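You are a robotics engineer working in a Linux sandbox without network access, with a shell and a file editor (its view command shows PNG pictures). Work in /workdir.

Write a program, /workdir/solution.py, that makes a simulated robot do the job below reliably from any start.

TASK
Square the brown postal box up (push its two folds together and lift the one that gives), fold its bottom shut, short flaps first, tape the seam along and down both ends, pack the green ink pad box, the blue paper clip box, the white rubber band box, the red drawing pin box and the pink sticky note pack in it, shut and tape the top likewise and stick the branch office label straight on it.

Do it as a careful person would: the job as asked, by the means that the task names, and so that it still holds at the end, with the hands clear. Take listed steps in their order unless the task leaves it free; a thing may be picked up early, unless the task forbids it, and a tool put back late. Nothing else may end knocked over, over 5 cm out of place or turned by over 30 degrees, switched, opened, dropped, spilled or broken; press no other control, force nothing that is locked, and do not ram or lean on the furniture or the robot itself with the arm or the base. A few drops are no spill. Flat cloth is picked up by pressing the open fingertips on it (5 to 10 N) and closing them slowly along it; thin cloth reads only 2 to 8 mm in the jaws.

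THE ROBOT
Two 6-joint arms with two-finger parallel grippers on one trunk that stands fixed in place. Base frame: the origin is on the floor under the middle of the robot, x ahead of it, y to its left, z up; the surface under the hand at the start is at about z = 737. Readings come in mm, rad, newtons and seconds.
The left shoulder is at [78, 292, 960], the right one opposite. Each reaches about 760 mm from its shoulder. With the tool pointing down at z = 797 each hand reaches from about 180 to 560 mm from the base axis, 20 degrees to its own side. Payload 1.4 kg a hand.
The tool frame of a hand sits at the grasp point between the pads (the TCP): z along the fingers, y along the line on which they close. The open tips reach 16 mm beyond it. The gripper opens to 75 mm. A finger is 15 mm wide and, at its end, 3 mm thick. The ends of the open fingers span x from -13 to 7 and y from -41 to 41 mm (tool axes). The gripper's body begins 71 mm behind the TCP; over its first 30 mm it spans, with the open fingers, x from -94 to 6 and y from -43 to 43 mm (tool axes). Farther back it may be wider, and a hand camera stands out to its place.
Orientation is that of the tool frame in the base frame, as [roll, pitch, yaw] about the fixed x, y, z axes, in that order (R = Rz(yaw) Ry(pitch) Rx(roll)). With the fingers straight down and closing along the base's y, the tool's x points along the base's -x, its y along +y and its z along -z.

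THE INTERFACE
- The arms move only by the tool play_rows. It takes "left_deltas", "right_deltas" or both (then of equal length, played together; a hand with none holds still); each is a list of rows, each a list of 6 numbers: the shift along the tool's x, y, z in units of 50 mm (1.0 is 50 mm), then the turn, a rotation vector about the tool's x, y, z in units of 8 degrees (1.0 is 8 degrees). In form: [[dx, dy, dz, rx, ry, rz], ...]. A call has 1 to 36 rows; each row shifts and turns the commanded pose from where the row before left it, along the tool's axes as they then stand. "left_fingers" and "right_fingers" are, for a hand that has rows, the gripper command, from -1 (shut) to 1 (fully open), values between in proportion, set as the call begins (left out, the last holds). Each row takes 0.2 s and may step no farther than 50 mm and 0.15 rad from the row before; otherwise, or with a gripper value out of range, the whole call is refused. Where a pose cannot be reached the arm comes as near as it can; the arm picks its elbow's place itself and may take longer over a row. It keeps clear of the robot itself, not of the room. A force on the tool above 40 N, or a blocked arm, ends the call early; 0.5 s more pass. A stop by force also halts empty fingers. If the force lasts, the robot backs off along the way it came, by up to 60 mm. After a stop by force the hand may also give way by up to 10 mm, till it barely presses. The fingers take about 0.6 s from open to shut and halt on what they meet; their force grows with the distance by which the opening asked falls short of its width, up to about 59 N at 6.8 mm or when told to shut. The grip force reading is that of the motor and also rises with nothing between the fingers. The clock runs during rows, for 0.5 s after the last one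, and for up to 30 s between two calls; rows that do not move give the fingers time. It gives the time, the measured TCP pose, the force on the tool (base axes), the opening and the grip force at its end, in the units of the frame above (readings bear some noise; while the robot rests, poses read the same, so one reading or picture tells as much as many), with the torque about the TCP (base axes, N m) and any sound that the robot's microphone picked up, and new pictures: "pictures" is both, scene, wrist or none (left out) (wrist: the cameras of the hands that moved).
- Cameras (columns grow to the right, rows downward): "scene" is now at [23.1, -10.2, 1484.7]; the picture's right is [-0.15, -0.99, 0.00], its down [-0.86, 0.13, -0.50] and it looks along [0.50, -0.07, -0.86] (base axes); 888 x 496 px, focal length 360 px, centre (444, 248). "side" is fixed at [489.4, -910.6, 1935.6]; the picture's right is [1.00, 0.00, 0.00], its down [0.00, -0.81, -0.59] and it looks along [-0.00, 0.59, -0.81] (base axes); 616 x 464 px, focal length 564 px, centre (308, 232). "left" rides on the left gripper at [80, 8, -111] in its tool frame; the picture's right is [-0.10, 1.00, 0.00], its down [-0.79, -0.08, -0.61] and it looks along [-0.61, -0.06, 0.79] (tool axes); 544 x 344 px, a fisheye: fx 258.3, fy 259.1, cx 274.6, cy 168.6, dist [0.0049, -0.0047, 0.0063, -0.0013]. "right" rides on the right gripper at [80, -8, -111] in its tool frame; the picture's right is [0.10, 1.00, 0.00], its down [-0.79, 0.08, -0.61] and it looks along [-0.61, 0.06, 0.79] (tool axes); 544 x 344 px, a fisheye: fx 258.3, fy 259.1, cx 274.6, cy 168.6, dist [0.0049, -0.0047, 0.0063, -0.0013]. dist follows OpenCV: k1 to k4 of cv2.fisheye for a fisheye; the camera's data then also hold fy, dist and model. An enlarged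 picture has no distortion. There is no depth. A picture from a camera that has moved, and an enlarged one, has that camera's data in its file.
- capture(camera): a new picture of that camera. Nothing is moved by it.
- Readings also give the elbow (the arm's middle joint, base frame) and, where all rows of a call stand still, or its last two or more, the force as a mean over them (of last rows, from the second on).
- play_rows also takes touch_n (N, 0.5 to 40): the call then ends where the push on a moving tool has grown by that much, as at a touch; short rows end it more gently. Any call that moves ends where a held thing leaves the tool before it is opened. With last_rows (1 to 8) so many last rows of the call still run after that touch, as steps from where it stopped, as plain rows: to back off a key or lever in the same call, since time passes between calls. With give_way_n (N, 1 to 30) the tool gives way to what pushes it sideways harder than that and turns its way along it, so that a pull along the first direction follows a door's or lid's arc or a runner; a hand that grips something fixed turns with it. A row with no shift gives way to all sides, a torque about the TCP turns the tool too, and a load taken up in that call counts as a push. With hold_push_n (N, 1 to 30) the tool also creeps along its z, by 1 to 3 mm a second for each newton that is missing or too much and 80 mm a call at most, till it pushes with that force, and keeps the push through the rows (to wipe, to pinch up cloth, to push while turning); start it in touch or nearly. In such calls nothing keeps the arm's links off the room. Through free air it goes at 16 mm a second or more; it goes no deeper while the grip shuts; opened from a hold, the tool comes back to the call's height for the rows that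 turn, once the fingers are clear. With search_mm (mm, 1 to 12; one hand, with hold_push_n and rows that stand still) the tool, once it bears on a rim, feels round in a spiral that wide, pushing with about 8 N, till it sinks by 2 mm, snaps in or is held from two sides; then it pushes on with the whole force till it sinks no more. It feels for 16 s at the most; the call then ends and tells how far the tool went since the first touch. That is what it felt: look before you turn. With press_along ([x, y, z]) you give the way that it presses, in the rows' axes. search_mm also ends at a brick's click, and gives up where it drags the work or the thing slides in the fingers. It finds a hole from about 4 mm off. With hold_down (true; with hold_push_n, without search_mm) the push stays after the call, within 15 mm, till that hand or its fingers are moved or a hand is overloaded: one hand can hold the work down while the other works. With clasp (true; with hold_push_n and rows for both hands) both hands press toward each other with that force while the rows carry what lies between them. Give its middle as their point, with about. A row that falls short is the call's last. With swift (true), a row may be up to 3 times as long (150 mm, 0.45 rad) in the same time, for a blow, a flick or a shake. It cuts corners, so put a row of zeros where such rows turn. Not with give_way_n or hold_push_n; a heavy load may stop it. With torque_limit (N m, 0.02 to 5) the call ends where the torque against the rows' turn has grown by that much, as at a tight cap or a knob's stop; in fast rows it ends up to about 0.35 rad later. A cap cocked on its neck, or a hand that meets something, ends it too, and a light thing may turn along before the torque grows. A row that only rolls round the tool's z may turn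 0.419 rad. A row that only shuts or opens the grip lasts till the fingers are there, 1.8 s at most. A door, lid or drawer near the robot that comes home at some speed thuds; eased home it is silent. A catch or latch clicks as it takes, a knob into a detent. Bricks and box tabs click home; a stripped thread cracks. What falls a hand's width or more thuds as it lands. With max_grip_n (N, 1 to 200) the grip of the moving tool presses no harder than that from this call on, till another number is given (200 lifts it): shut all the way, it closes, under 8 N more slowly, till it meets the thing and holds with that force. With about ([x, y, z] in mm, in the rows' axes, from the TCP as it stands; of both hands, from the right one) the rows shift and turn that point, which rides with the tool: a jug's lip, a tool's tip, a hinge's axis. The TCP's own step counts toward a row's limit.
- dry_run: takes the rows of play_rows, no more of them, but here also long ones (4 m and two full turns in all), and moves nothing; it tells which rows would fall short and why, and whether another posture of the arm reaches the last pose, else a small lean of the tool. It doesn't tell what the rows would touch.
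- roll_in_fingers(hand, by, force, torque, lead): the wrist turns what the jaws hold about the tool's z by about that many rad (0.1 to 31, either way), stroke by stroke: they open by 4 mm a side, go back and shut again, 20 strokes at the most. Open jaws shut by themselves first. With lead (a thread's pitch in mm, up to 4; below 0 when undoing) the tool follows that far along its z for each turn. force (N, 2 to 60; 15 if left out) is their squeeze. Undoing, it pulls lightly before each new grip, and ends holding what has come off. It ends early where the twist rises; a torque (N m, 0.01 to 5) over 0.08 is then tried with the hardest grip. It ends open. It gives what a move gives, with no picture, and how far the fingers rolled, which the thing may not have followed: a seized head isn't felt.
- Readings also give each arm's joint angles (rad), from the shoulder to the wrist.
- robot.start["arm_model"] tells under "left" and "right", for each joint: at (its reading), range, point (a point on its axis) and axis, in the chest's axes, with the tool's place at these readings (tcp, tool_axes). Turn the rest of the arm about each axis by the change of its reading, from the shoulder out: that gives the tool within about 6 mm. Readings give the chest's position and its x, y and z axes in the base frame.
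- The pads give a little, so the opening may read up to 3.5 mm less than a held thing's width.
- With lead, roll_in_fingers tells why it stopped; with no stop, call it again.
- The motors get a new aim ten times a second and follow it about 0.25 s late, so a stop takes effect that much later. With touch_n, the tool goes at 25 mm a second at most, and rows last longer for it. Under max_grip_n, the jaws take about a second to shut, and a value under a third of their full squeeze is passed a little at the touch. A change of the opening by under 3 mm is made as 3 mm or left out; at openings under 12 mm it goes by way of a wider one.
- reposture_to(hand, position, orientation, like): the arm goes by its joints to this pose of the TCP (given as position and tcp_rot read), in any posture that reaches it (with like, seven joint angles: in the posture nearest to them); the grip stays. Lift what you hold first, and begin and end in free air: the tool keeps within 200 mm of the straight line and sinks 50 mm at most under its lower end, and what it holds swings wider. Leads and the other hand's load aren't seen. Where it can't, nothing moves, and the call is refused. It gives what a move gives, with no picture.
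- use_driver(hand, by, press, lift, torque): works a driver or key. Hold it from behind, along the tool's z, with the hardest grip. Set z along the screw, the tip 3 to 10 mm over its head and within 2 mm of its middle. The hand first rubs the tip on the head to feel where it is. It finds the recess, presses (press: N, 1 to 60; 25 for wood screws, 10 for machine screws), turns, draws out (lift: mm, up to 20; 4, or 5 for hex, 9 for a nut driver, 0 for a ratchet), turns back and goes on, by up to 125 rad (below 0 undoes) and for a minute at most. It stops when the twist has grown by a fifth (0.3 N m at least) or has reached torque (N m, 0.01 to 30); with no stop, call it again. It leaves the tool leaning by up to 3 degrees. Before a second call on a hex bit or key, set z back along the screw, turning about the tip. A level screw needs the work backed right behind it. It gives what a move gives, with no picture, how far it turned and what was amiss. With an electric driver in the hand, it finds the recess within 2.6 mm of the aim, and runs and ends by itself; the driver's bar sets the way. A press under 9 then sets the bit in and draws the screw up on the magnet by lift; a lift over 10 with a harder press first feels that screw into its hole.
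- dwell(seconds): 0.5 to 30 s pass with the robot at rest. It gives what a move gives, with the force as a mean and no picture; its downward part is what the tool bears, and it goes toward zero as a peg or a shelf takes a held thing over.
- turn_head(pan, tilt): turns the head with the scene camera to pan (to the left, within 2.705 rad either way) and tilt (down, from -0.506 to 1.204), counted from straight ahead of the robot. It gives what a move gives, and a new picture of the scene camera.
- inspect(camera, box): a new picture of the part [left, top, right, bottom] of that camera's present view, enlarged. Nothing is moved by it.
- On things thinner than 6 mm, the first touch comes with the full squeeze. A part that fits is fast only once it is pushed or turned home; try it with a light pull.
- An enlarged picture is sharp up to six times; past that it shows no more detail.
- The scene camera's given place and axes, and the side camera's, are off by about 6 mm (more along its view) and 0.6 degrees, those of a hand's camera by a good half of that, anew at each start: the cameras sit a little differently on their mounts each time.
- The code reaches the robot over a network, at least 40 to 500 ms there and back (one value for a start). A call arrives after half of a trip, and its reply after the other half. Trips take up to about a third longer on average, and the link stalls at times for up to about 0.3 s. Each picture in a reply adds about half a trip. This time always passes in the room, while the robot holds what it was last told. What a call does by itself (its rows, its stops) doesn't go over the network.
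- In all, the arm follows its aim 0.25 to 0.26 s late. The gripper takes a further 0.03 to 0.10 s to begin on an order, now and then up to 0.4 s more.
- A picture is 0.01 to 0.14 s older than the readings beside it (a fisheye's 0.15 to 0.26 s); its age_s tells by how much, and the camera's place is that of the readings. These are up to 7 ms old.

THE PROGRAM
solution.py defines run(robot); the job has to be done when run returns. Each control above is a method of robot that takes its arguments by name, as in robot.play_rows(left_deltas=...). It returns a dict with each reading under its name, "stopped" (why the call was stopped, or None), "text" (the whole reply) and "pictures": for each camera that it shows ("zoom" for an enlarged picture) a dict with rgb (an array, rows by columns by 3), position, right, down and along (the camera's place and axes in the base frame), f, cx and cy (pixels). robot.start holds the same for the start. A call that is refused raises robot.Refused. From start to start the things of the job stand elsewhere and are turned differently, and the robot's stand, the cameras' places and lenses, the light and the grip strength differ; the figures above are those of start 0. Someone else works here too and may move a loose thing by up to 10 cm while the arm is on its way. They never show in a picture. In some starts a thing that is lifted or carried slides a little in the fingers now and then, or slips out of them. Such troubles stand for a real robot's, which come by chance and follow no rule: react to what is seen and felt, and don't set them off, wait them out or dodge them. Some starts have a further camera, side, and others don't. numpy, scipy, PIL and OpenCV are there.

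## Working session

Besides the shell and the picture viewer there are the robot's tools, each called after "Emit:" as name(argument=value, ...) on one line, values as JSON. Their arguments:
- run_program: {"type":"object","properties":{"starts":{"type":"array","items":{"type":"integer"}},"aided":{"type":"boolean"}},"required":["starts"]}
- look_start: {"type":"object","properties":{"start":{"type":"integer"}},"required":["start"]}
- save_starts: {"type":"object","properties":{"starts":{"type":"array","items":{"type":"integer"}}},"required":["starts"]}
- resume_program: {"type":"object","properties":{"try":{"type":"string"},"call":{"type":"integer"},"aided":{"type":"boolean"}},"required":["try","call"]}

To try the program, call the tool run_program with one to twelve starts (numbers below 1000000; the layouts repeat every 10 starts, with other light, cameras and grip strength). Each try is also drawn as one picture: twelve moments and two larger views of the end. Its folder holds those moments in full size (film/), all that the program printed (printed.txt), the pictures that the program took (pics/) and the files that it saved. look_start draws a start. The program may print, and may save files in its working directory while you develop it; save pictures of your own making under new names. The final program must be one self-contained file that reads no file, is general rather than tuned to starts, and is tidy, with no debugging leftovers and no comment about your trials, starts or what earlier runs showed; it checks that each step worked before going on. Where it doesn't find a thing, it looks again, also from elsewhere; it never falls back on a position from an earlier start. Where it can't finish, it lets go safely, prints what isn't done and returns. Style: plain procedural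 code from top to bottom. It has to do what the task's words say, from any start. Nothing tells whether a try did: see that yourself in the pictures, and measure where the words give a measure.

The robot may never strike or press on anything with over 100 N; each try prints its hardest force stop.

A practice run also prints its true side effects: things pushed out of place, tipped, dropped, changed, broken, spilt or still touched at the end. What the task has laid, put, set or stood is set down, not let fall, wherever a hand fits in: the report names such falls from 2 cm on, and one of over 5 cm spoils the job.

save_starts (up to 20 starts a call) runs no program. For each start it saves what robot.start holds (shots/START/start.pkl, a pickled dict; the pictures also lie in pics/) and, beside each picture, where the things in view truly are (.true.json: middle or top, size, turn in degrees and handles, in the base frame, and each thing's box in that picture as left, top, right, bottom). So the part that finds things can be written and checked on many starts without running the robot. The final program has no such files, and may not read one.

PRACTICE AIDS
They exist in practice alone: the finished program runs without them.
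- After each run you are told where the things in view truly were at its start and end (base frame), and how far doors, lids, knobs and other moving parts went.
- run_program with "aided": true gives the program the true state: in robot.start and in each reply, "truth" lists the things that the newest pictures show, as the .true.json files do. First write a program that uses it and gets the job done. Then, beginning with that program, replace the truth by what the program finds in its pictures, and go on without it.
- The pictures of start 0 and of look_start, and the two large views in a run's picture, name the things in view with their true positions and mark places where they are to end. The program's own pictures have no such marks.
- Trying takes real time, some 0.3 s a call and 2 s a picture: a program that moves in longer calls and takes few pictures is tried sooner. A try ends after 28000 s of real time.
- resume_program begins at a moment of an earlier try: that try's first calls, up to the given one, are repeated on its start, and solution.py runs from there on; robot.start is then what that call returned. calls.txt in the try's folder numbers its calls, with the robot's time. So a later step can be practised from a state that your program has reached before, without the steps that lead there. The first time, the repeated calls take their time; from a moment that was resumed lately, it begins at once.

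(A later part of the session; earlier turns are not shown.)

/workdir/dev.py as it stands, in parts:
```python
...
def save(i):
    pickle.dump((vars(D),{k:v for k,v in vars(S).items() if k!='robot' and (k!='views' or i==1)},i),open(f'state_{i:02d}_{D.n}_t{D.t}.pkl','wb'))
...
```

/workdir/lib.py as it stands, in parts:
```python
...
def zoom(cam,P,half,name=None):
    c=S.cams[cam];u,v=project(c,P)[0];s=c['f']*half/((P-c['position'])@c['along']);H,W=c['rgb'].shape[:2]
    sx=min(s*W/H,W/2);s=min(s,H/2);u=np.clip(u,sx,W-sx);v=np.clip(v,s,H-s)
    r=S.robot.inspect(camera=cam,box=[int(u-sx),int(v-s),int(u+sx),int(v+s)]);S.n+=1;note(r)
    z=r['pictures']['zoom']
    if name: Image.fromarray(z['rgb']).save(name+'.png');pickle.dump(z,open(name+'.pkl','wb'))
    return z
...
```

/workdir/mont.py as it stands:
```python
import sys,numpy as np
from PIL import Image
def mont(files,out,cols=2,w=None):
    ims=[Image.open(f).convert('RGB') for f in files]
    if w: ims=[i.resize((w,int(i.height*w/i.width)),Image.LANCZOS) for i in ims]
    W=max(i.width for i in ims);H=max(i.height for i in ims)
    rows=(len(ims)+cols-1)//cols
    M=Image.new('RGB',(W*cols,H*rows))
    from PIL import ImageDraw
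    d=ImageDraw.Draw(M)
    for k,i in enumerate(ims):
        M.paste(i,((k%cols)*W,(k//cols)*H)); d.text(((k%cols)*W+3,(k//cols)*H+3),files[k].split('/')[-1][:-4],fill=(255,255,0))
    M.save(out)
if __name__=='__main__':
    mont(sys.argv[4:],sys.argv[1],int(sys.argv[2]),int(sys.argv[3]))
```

View /workdir/v/a.png

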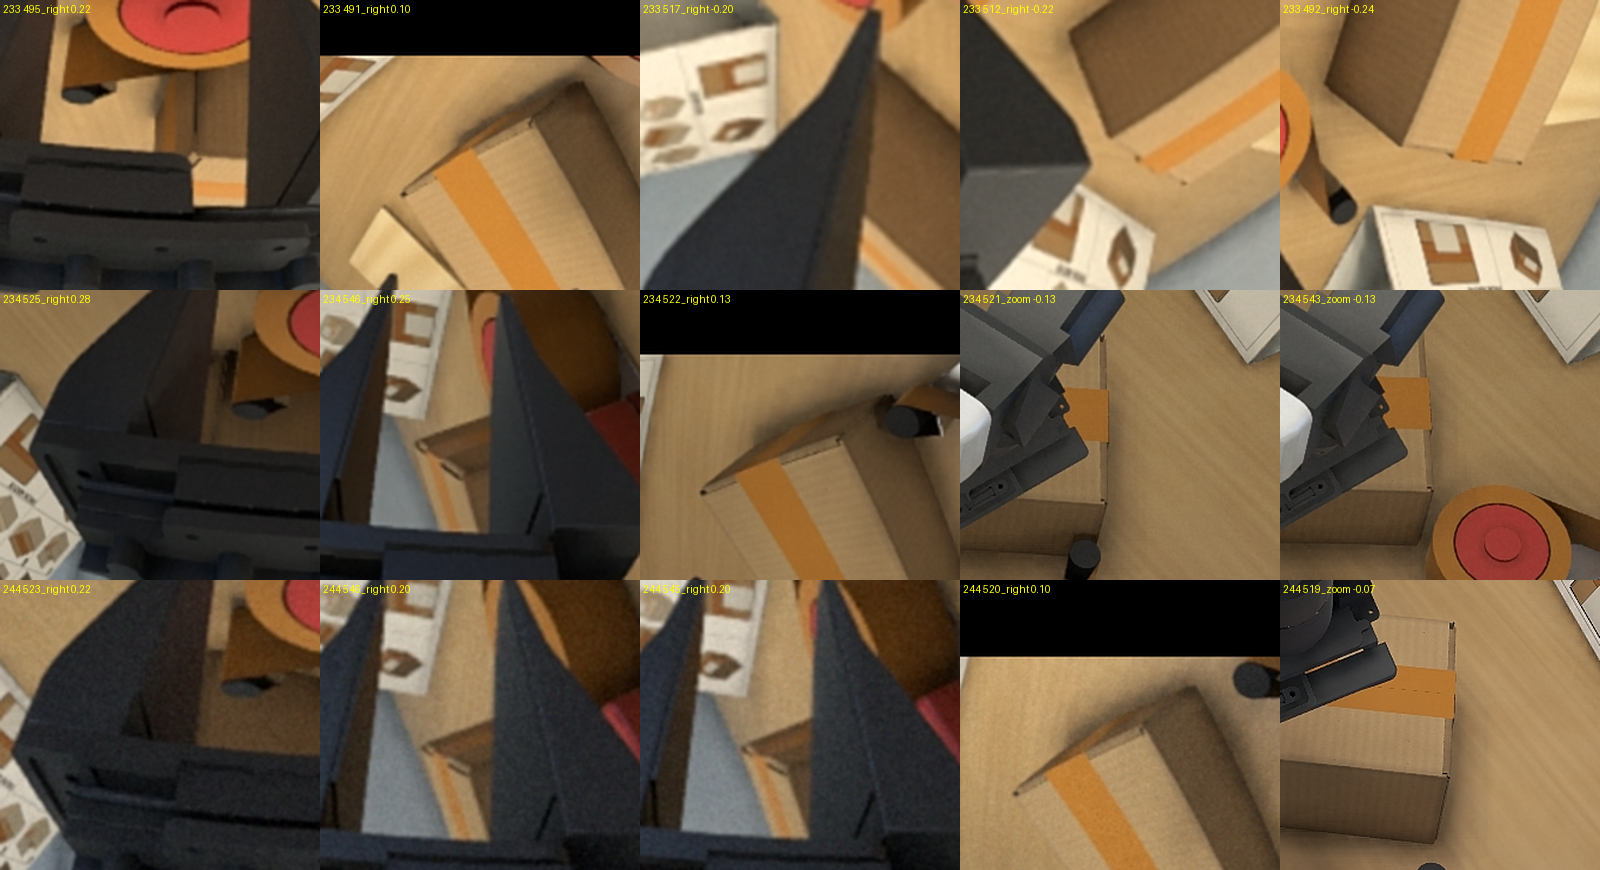

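```bash
cd /workdir && python3 - <<'EOF'
import glob,json,numpy as np
from PIL import Image,ImageDraw
M=Image.new('RGB',(1600,960))
for k,s in enumerate((196,199,232)):
    fs=sorted(glob.glob(f'runs/157_start{s}/film/*.png'))
    for j,f in enumerate((fs[8],fs[9],fs[11])):
        im=Image.open(f).convert('RGB').resize((533,320),Image.LANCZOS)
        M.paste(im,(j*533,k*320));ImageDraw.Draw(M).text((j*533+3,k*320+3),f'{s} {f.split("/")[-1]}',fill=(255,255,0))
M.save('v/a.png')
for s in (196,199,232):
    print(s,[f.split('/')[-1][:3] for f in sorted(glob.glob(f'runs/157_start{s}/pics/*zoom.png'))])
EOF
cmp solution.py runs/157_start244/solution.py && echo "file is the one that was run"
grep -n "DEV\|open(\|pickle\|truth\|\.save\|imwrite\|TODO\|trace(" solution.py; echo "--- prints"; grep -n "print(" solution.py; echo "--- imports"; grep -n "^import\|^from" solution.py; echo "--- comments on trials?"; grep -n -i "#.*\(trial\|layout\|earlier run\|start [0-9]\|tried\|debug\)" solution.py; sed -n 1,30p solution.py; sed -n '/^def run(/,$p' solution.py
```

```text
196 ['010', '011', '023', '025', '052', '056', '065', '068', '081', '084', '097', '099', '117', '119', '129', '131', '141', '143', '145', '158', '161', '163', '174', '197', '200', '202', '210', '212', '220', '222', '230', '232', '240', '242', '259', '261', '276', '278', '296', '299', '316', '319', '336', '339', '346', '348', '360', '362', '373', '375', '391', '393', '402', '404', '411', '414', '421', '423', '425', '437', '458', '461', '463', '475', '477', '480', '482', '490', '492', '502', '513', '523']
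199 ['010', '011', '024', '027', '054', '057', '065', '069', '082', '085', '098', '100', '118', '120', '130', '132', '142', '144', '146', '158', '160', '163', '174', '197', '200', '202', '210', '212', '220', '222', '230', '232', '240', '242', '260', '262', '279', '282', '299', '302', '319', '322', '335', '337', '349', '351', '363', '365', '381', '383', '391', '394', '401', '403', '411', '414', '416', '427', '448', '452', '454', '467', '469', '471', '473', '484', '494', '504']
232 ['010', '011', '024', '027', '051', '053', '074', '076', '102', '105', '113', '116', '128', '131', '143', '146', '164', '166', '175', '178', '185', '188', '195', '198', '205', '207', '210', '223', '226', '228', '238', '260', '263', '266', '273', '275', '283', '285', '293', '295', '303', '305', '323', '325', '343', '345', '362', '364', '382', '384', '401', '404', '411', '413', '424', '427', '438', '440', '456', '458', '466', '469', '476', '478', '486', '488', '496', '498', '500', '511', '532', '535', '538', '550', '552', '554', '556', '567', '577', '587']
file is the one that was run
741:    return points[(per_spot(trust) > 0.6 * np.bincount(spot)) & (np.trace(looseness, axis1=1, axis2=2) < 25)]
1314:def stands_open():
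1324:        if stands_open():
--- prints
2546:    print(f"Trouble with {name}: {mishap}.")
2551:            print(f"Trouble with letting go: {further}.")
2574:    print("Not done: " + "; ".join(undone) + "." if undone else "The parcel is packed, taped and labelled.")
--- imports
5:import contextlib
6:import itertools
7:import re
8:from collections import namedtuple
9:from types import SimpleNamespace
11:import cv2
12:import numpy as np
13:from scipy.spatial.transform import Rotation
--- comments on trials?
"""Squares up a flat postal box, shuts and tapes its bottom, packs it, shuts and tapes its top and labels it.

Lengths are in mm, angles in degrees and forces in N. Places are in the base frame unless told otherwise.
"""
import contextlib
import itertools
import re
from collections import namedtuple
from types import SimpleNamespace

import cv2
import numpy as np
from scipy.spatial.transform import Rotation

S = SimpleNamespace()  # all that is known about the robot and the room during a run


class Failed(Exception):
    """A step of the job did not work."""


class Strayed(Failed):
    """An arm has left its path without meeting anything."""


# ---------------------------------------------------------------- geometry

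X, Y, Z = np.eye(3)
NIL = np.zeros(3)

def run(robot):
    begin(robot)
    undone, stuck = [], False
    for name, step, *arguments in STEPS:
        if stuck or not carried_out(name, step, *arguments):
            undone.append(name)
            stuck = stuck or step is not put_gun_home
    carried_out("taking the hands away", withdraw)
    print("Not done: " + "; ".join(undone) + "." if undone else "The parcel is packed, taped and labelled.")
```

View /workdir/v/a.png

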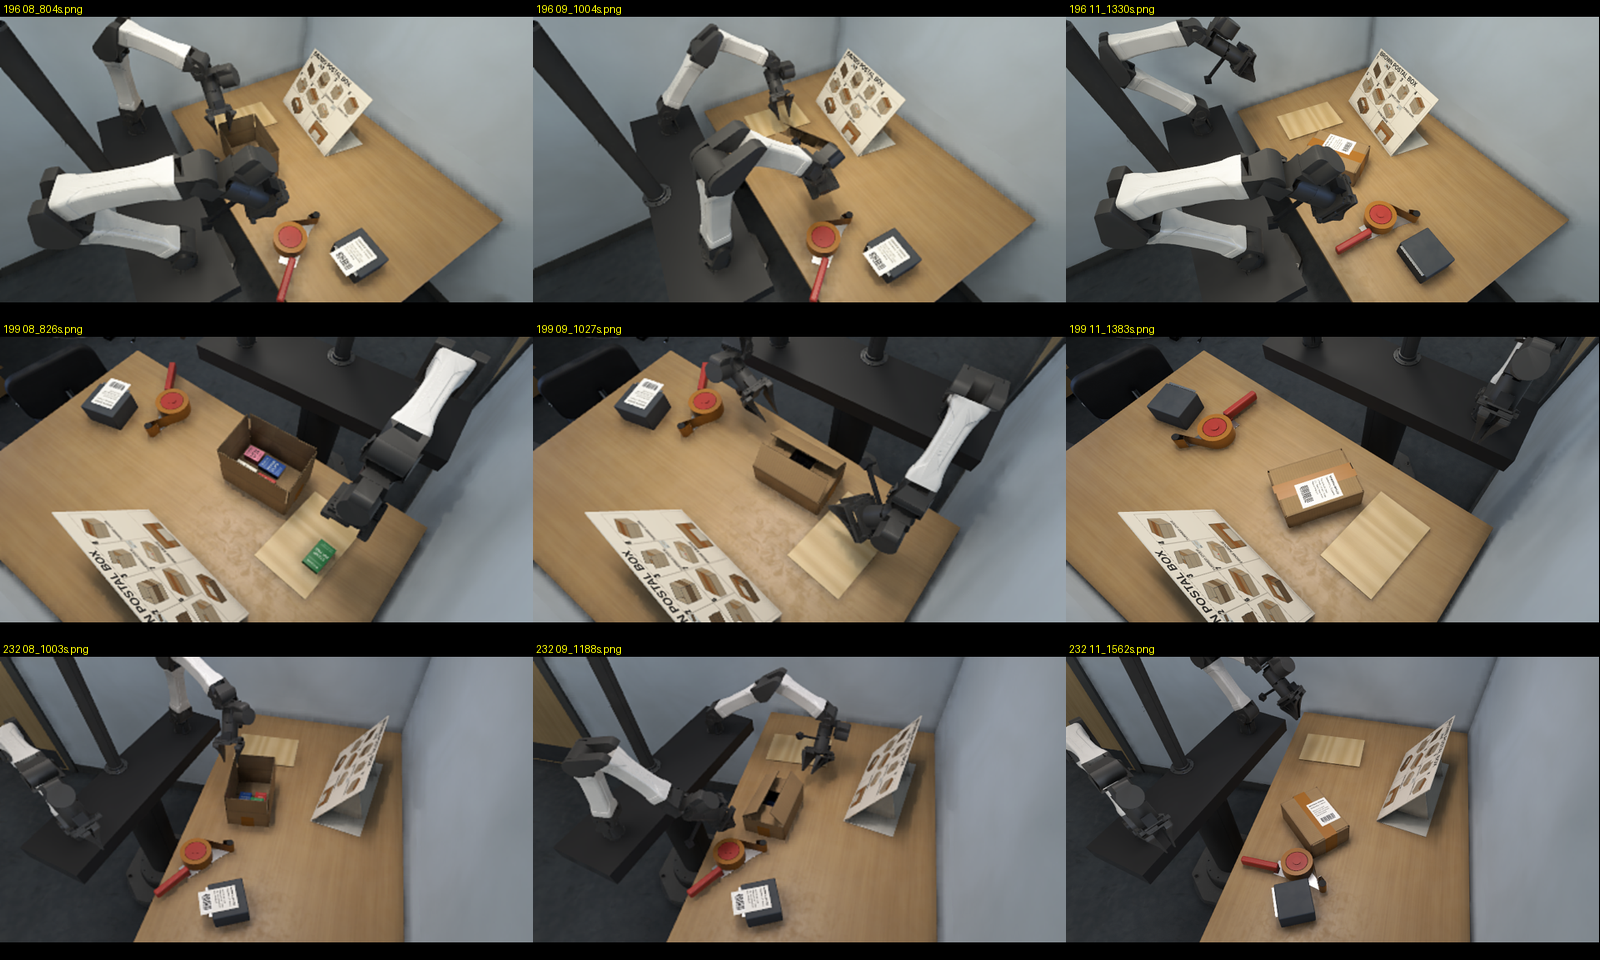

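```bash
cd /workdir && ls runs/157_start196/pics/3[1-4]*png runs/157_start232/pics/{38,39,40}*png | sed 's/.*start//' | tr '\n' ' '; echo; ls runs/157_start236/pics/2[4-9]*png | sed 's/.*pics.//' | tr '\n' ' '; python3 mont.py v/a.png 4 400 $(ls runs/157_start196/pics/3[1-3]*_left.png | tail -4) $(ls runs/157_start232/pics/{38,39,40}*_left.png | tail -4) $(ls runs/157_start236/pics/2[4-9]*_zoom.png | head -8)
```

```text
196/pics/315_left.png 196/pics/315_right.png 196/pics/316_zoom.png 196/pics/317_left.png 196/pics/317_right.png 196/pics/319_zoom.png 196/pics/320_left.png 196/pics/320_right.png 196/pics/335_left.png 196/pics/335_right.png 196/pics/336_zoom.png 196/pics/337_left.png 196/pics/337_right.png 196/pics/339_zoom.png 196/pics/345_left.png 196/pics/345_right.png 196/pics/346_zoom.png 196/pics/347_left.png 196/pics/347_right.png 196/pics/348_zoom.png 232/pics/381_left.png 232/pics/381_right.png 232/pics/382_zoom.png 232/pics/383_left.png 232/pics/383_right.png 232/pics/384_zoom.png 232/pics/385_left.png 232/pics/385_right.png 232/pics/400_left.png 232/pics/400_right.png 232/pics/401_zoom.png 232/pics/402_left.png 232/pics/402_right.png 232/pics/404_zoom.png 
241_left.png 241_right.png 242_zoom.png 243_left.png 243_right.png 244_zoom.png 245_left.png 245_right.png 257_left.png 257_right.png 258_zoom.png 259_left.png 259_right.png 260_zoom.png 261_left.png 261_right.png 262_left.png 262_right.png 263_zoom.png 264_left.png 264_right.png 279_left.png 279_right.png 280_zoom.png 281_left.png 281_right.png 282_zoom.png 283_left.png 283_right.png 299_left.png 299_right.png ls: cannot access 'runs/157_start232/pics/39*png': No such file or directory
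ls: cannot access 'runs/157_start232/pics/39*_left.png': No such file or directory
```

View /workdir/v/a.png

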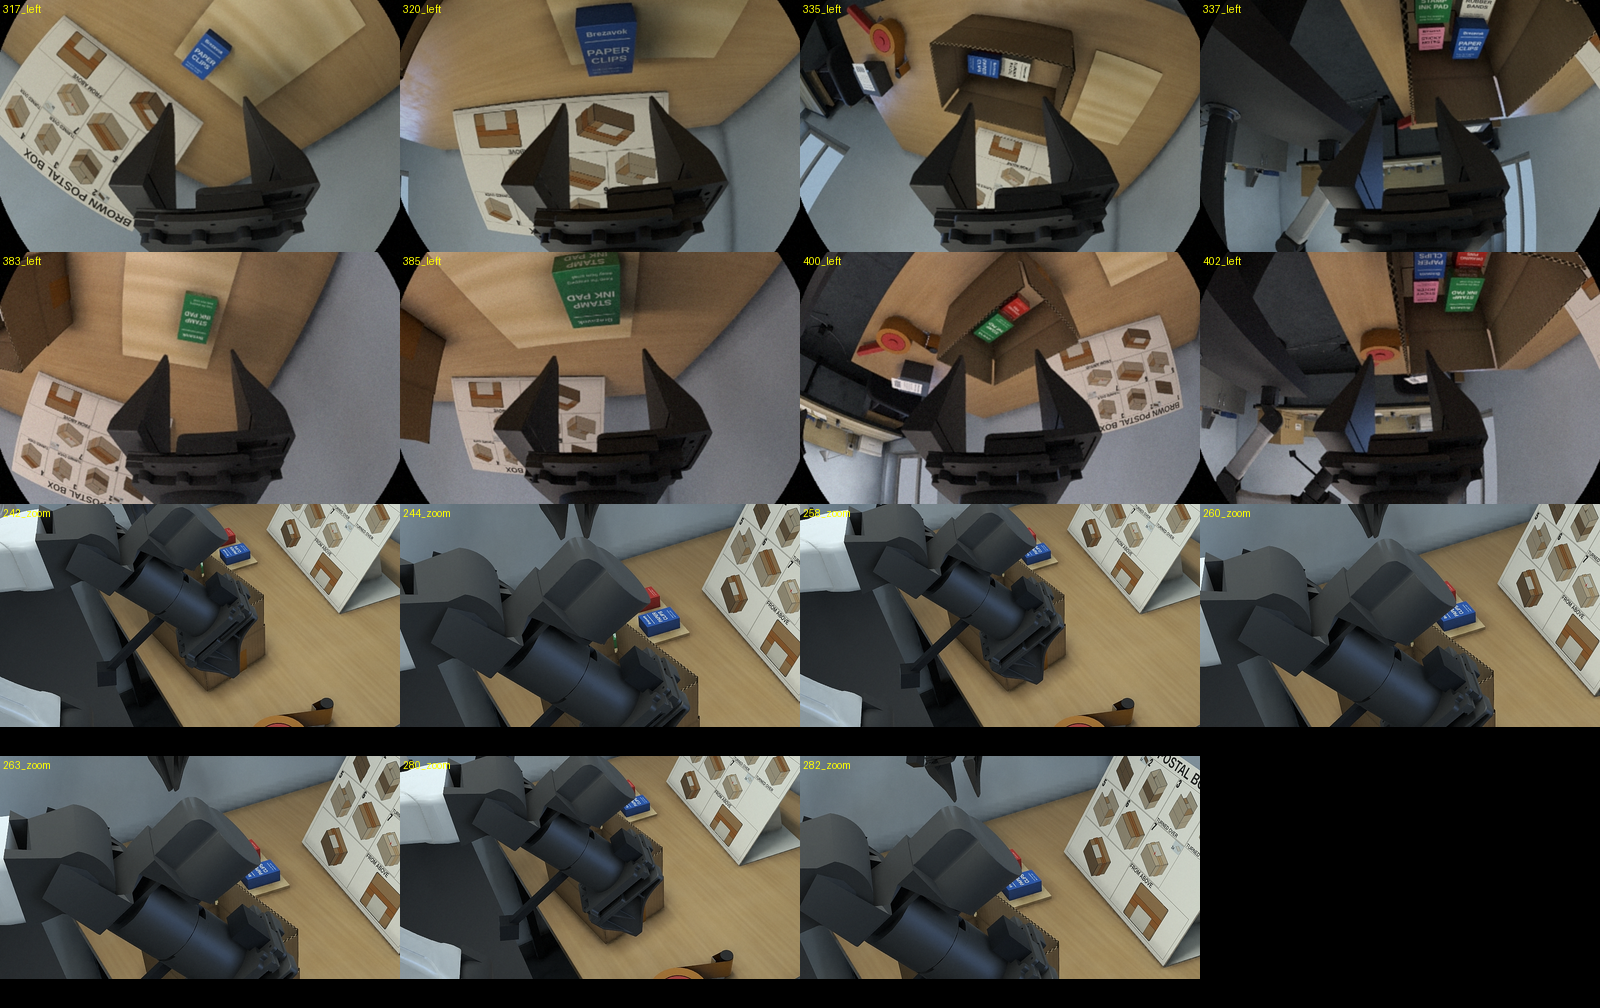

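```bash
cd /workdir && python3 mont.py v/a.png 3 520 runs/157_start232/pics/381_left.png runs/157_start236/pics/{243,245,257,259,264}_left.png && cmp solution.py final_solution.py && python3 -m py_compile solution.py && md5sum solution.py
```

```text
68f08248de82941ee08cb2acc79037f0  solution.py
```

View /workdir/v/a.png

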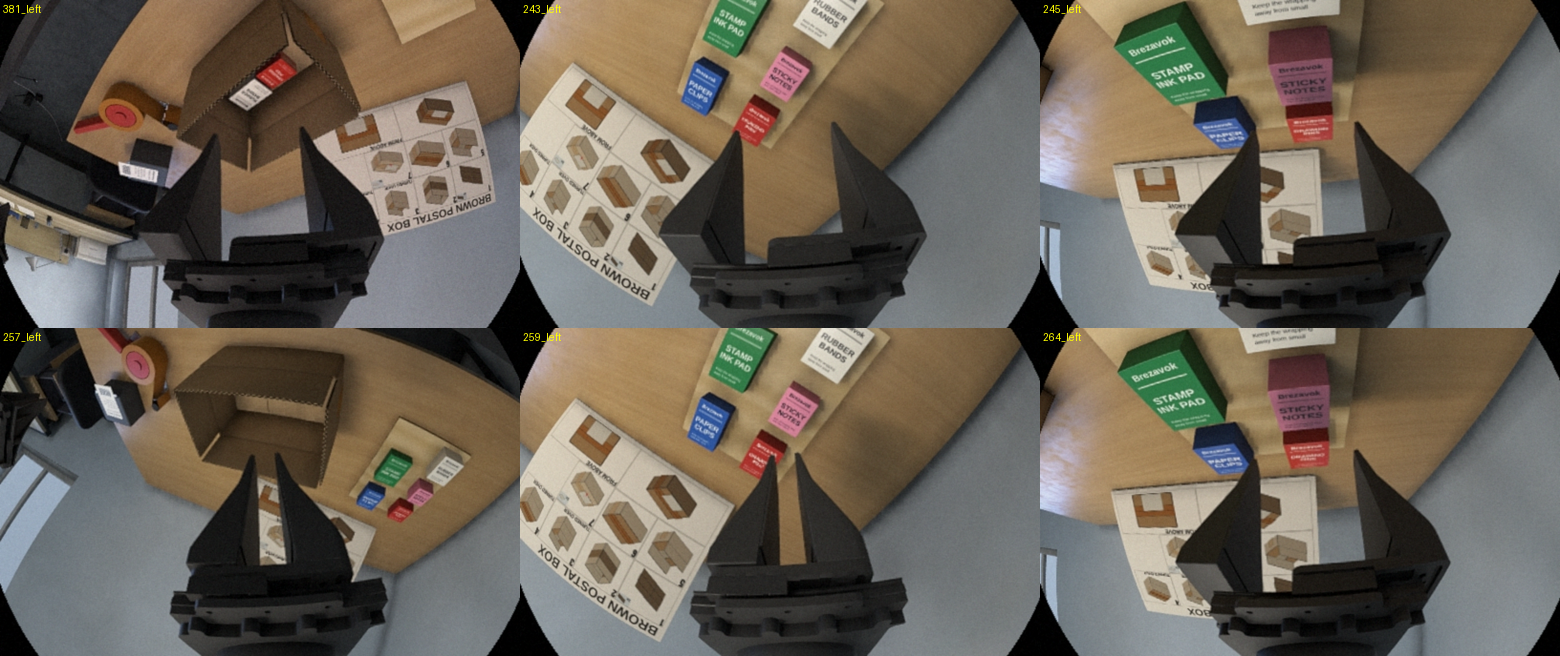

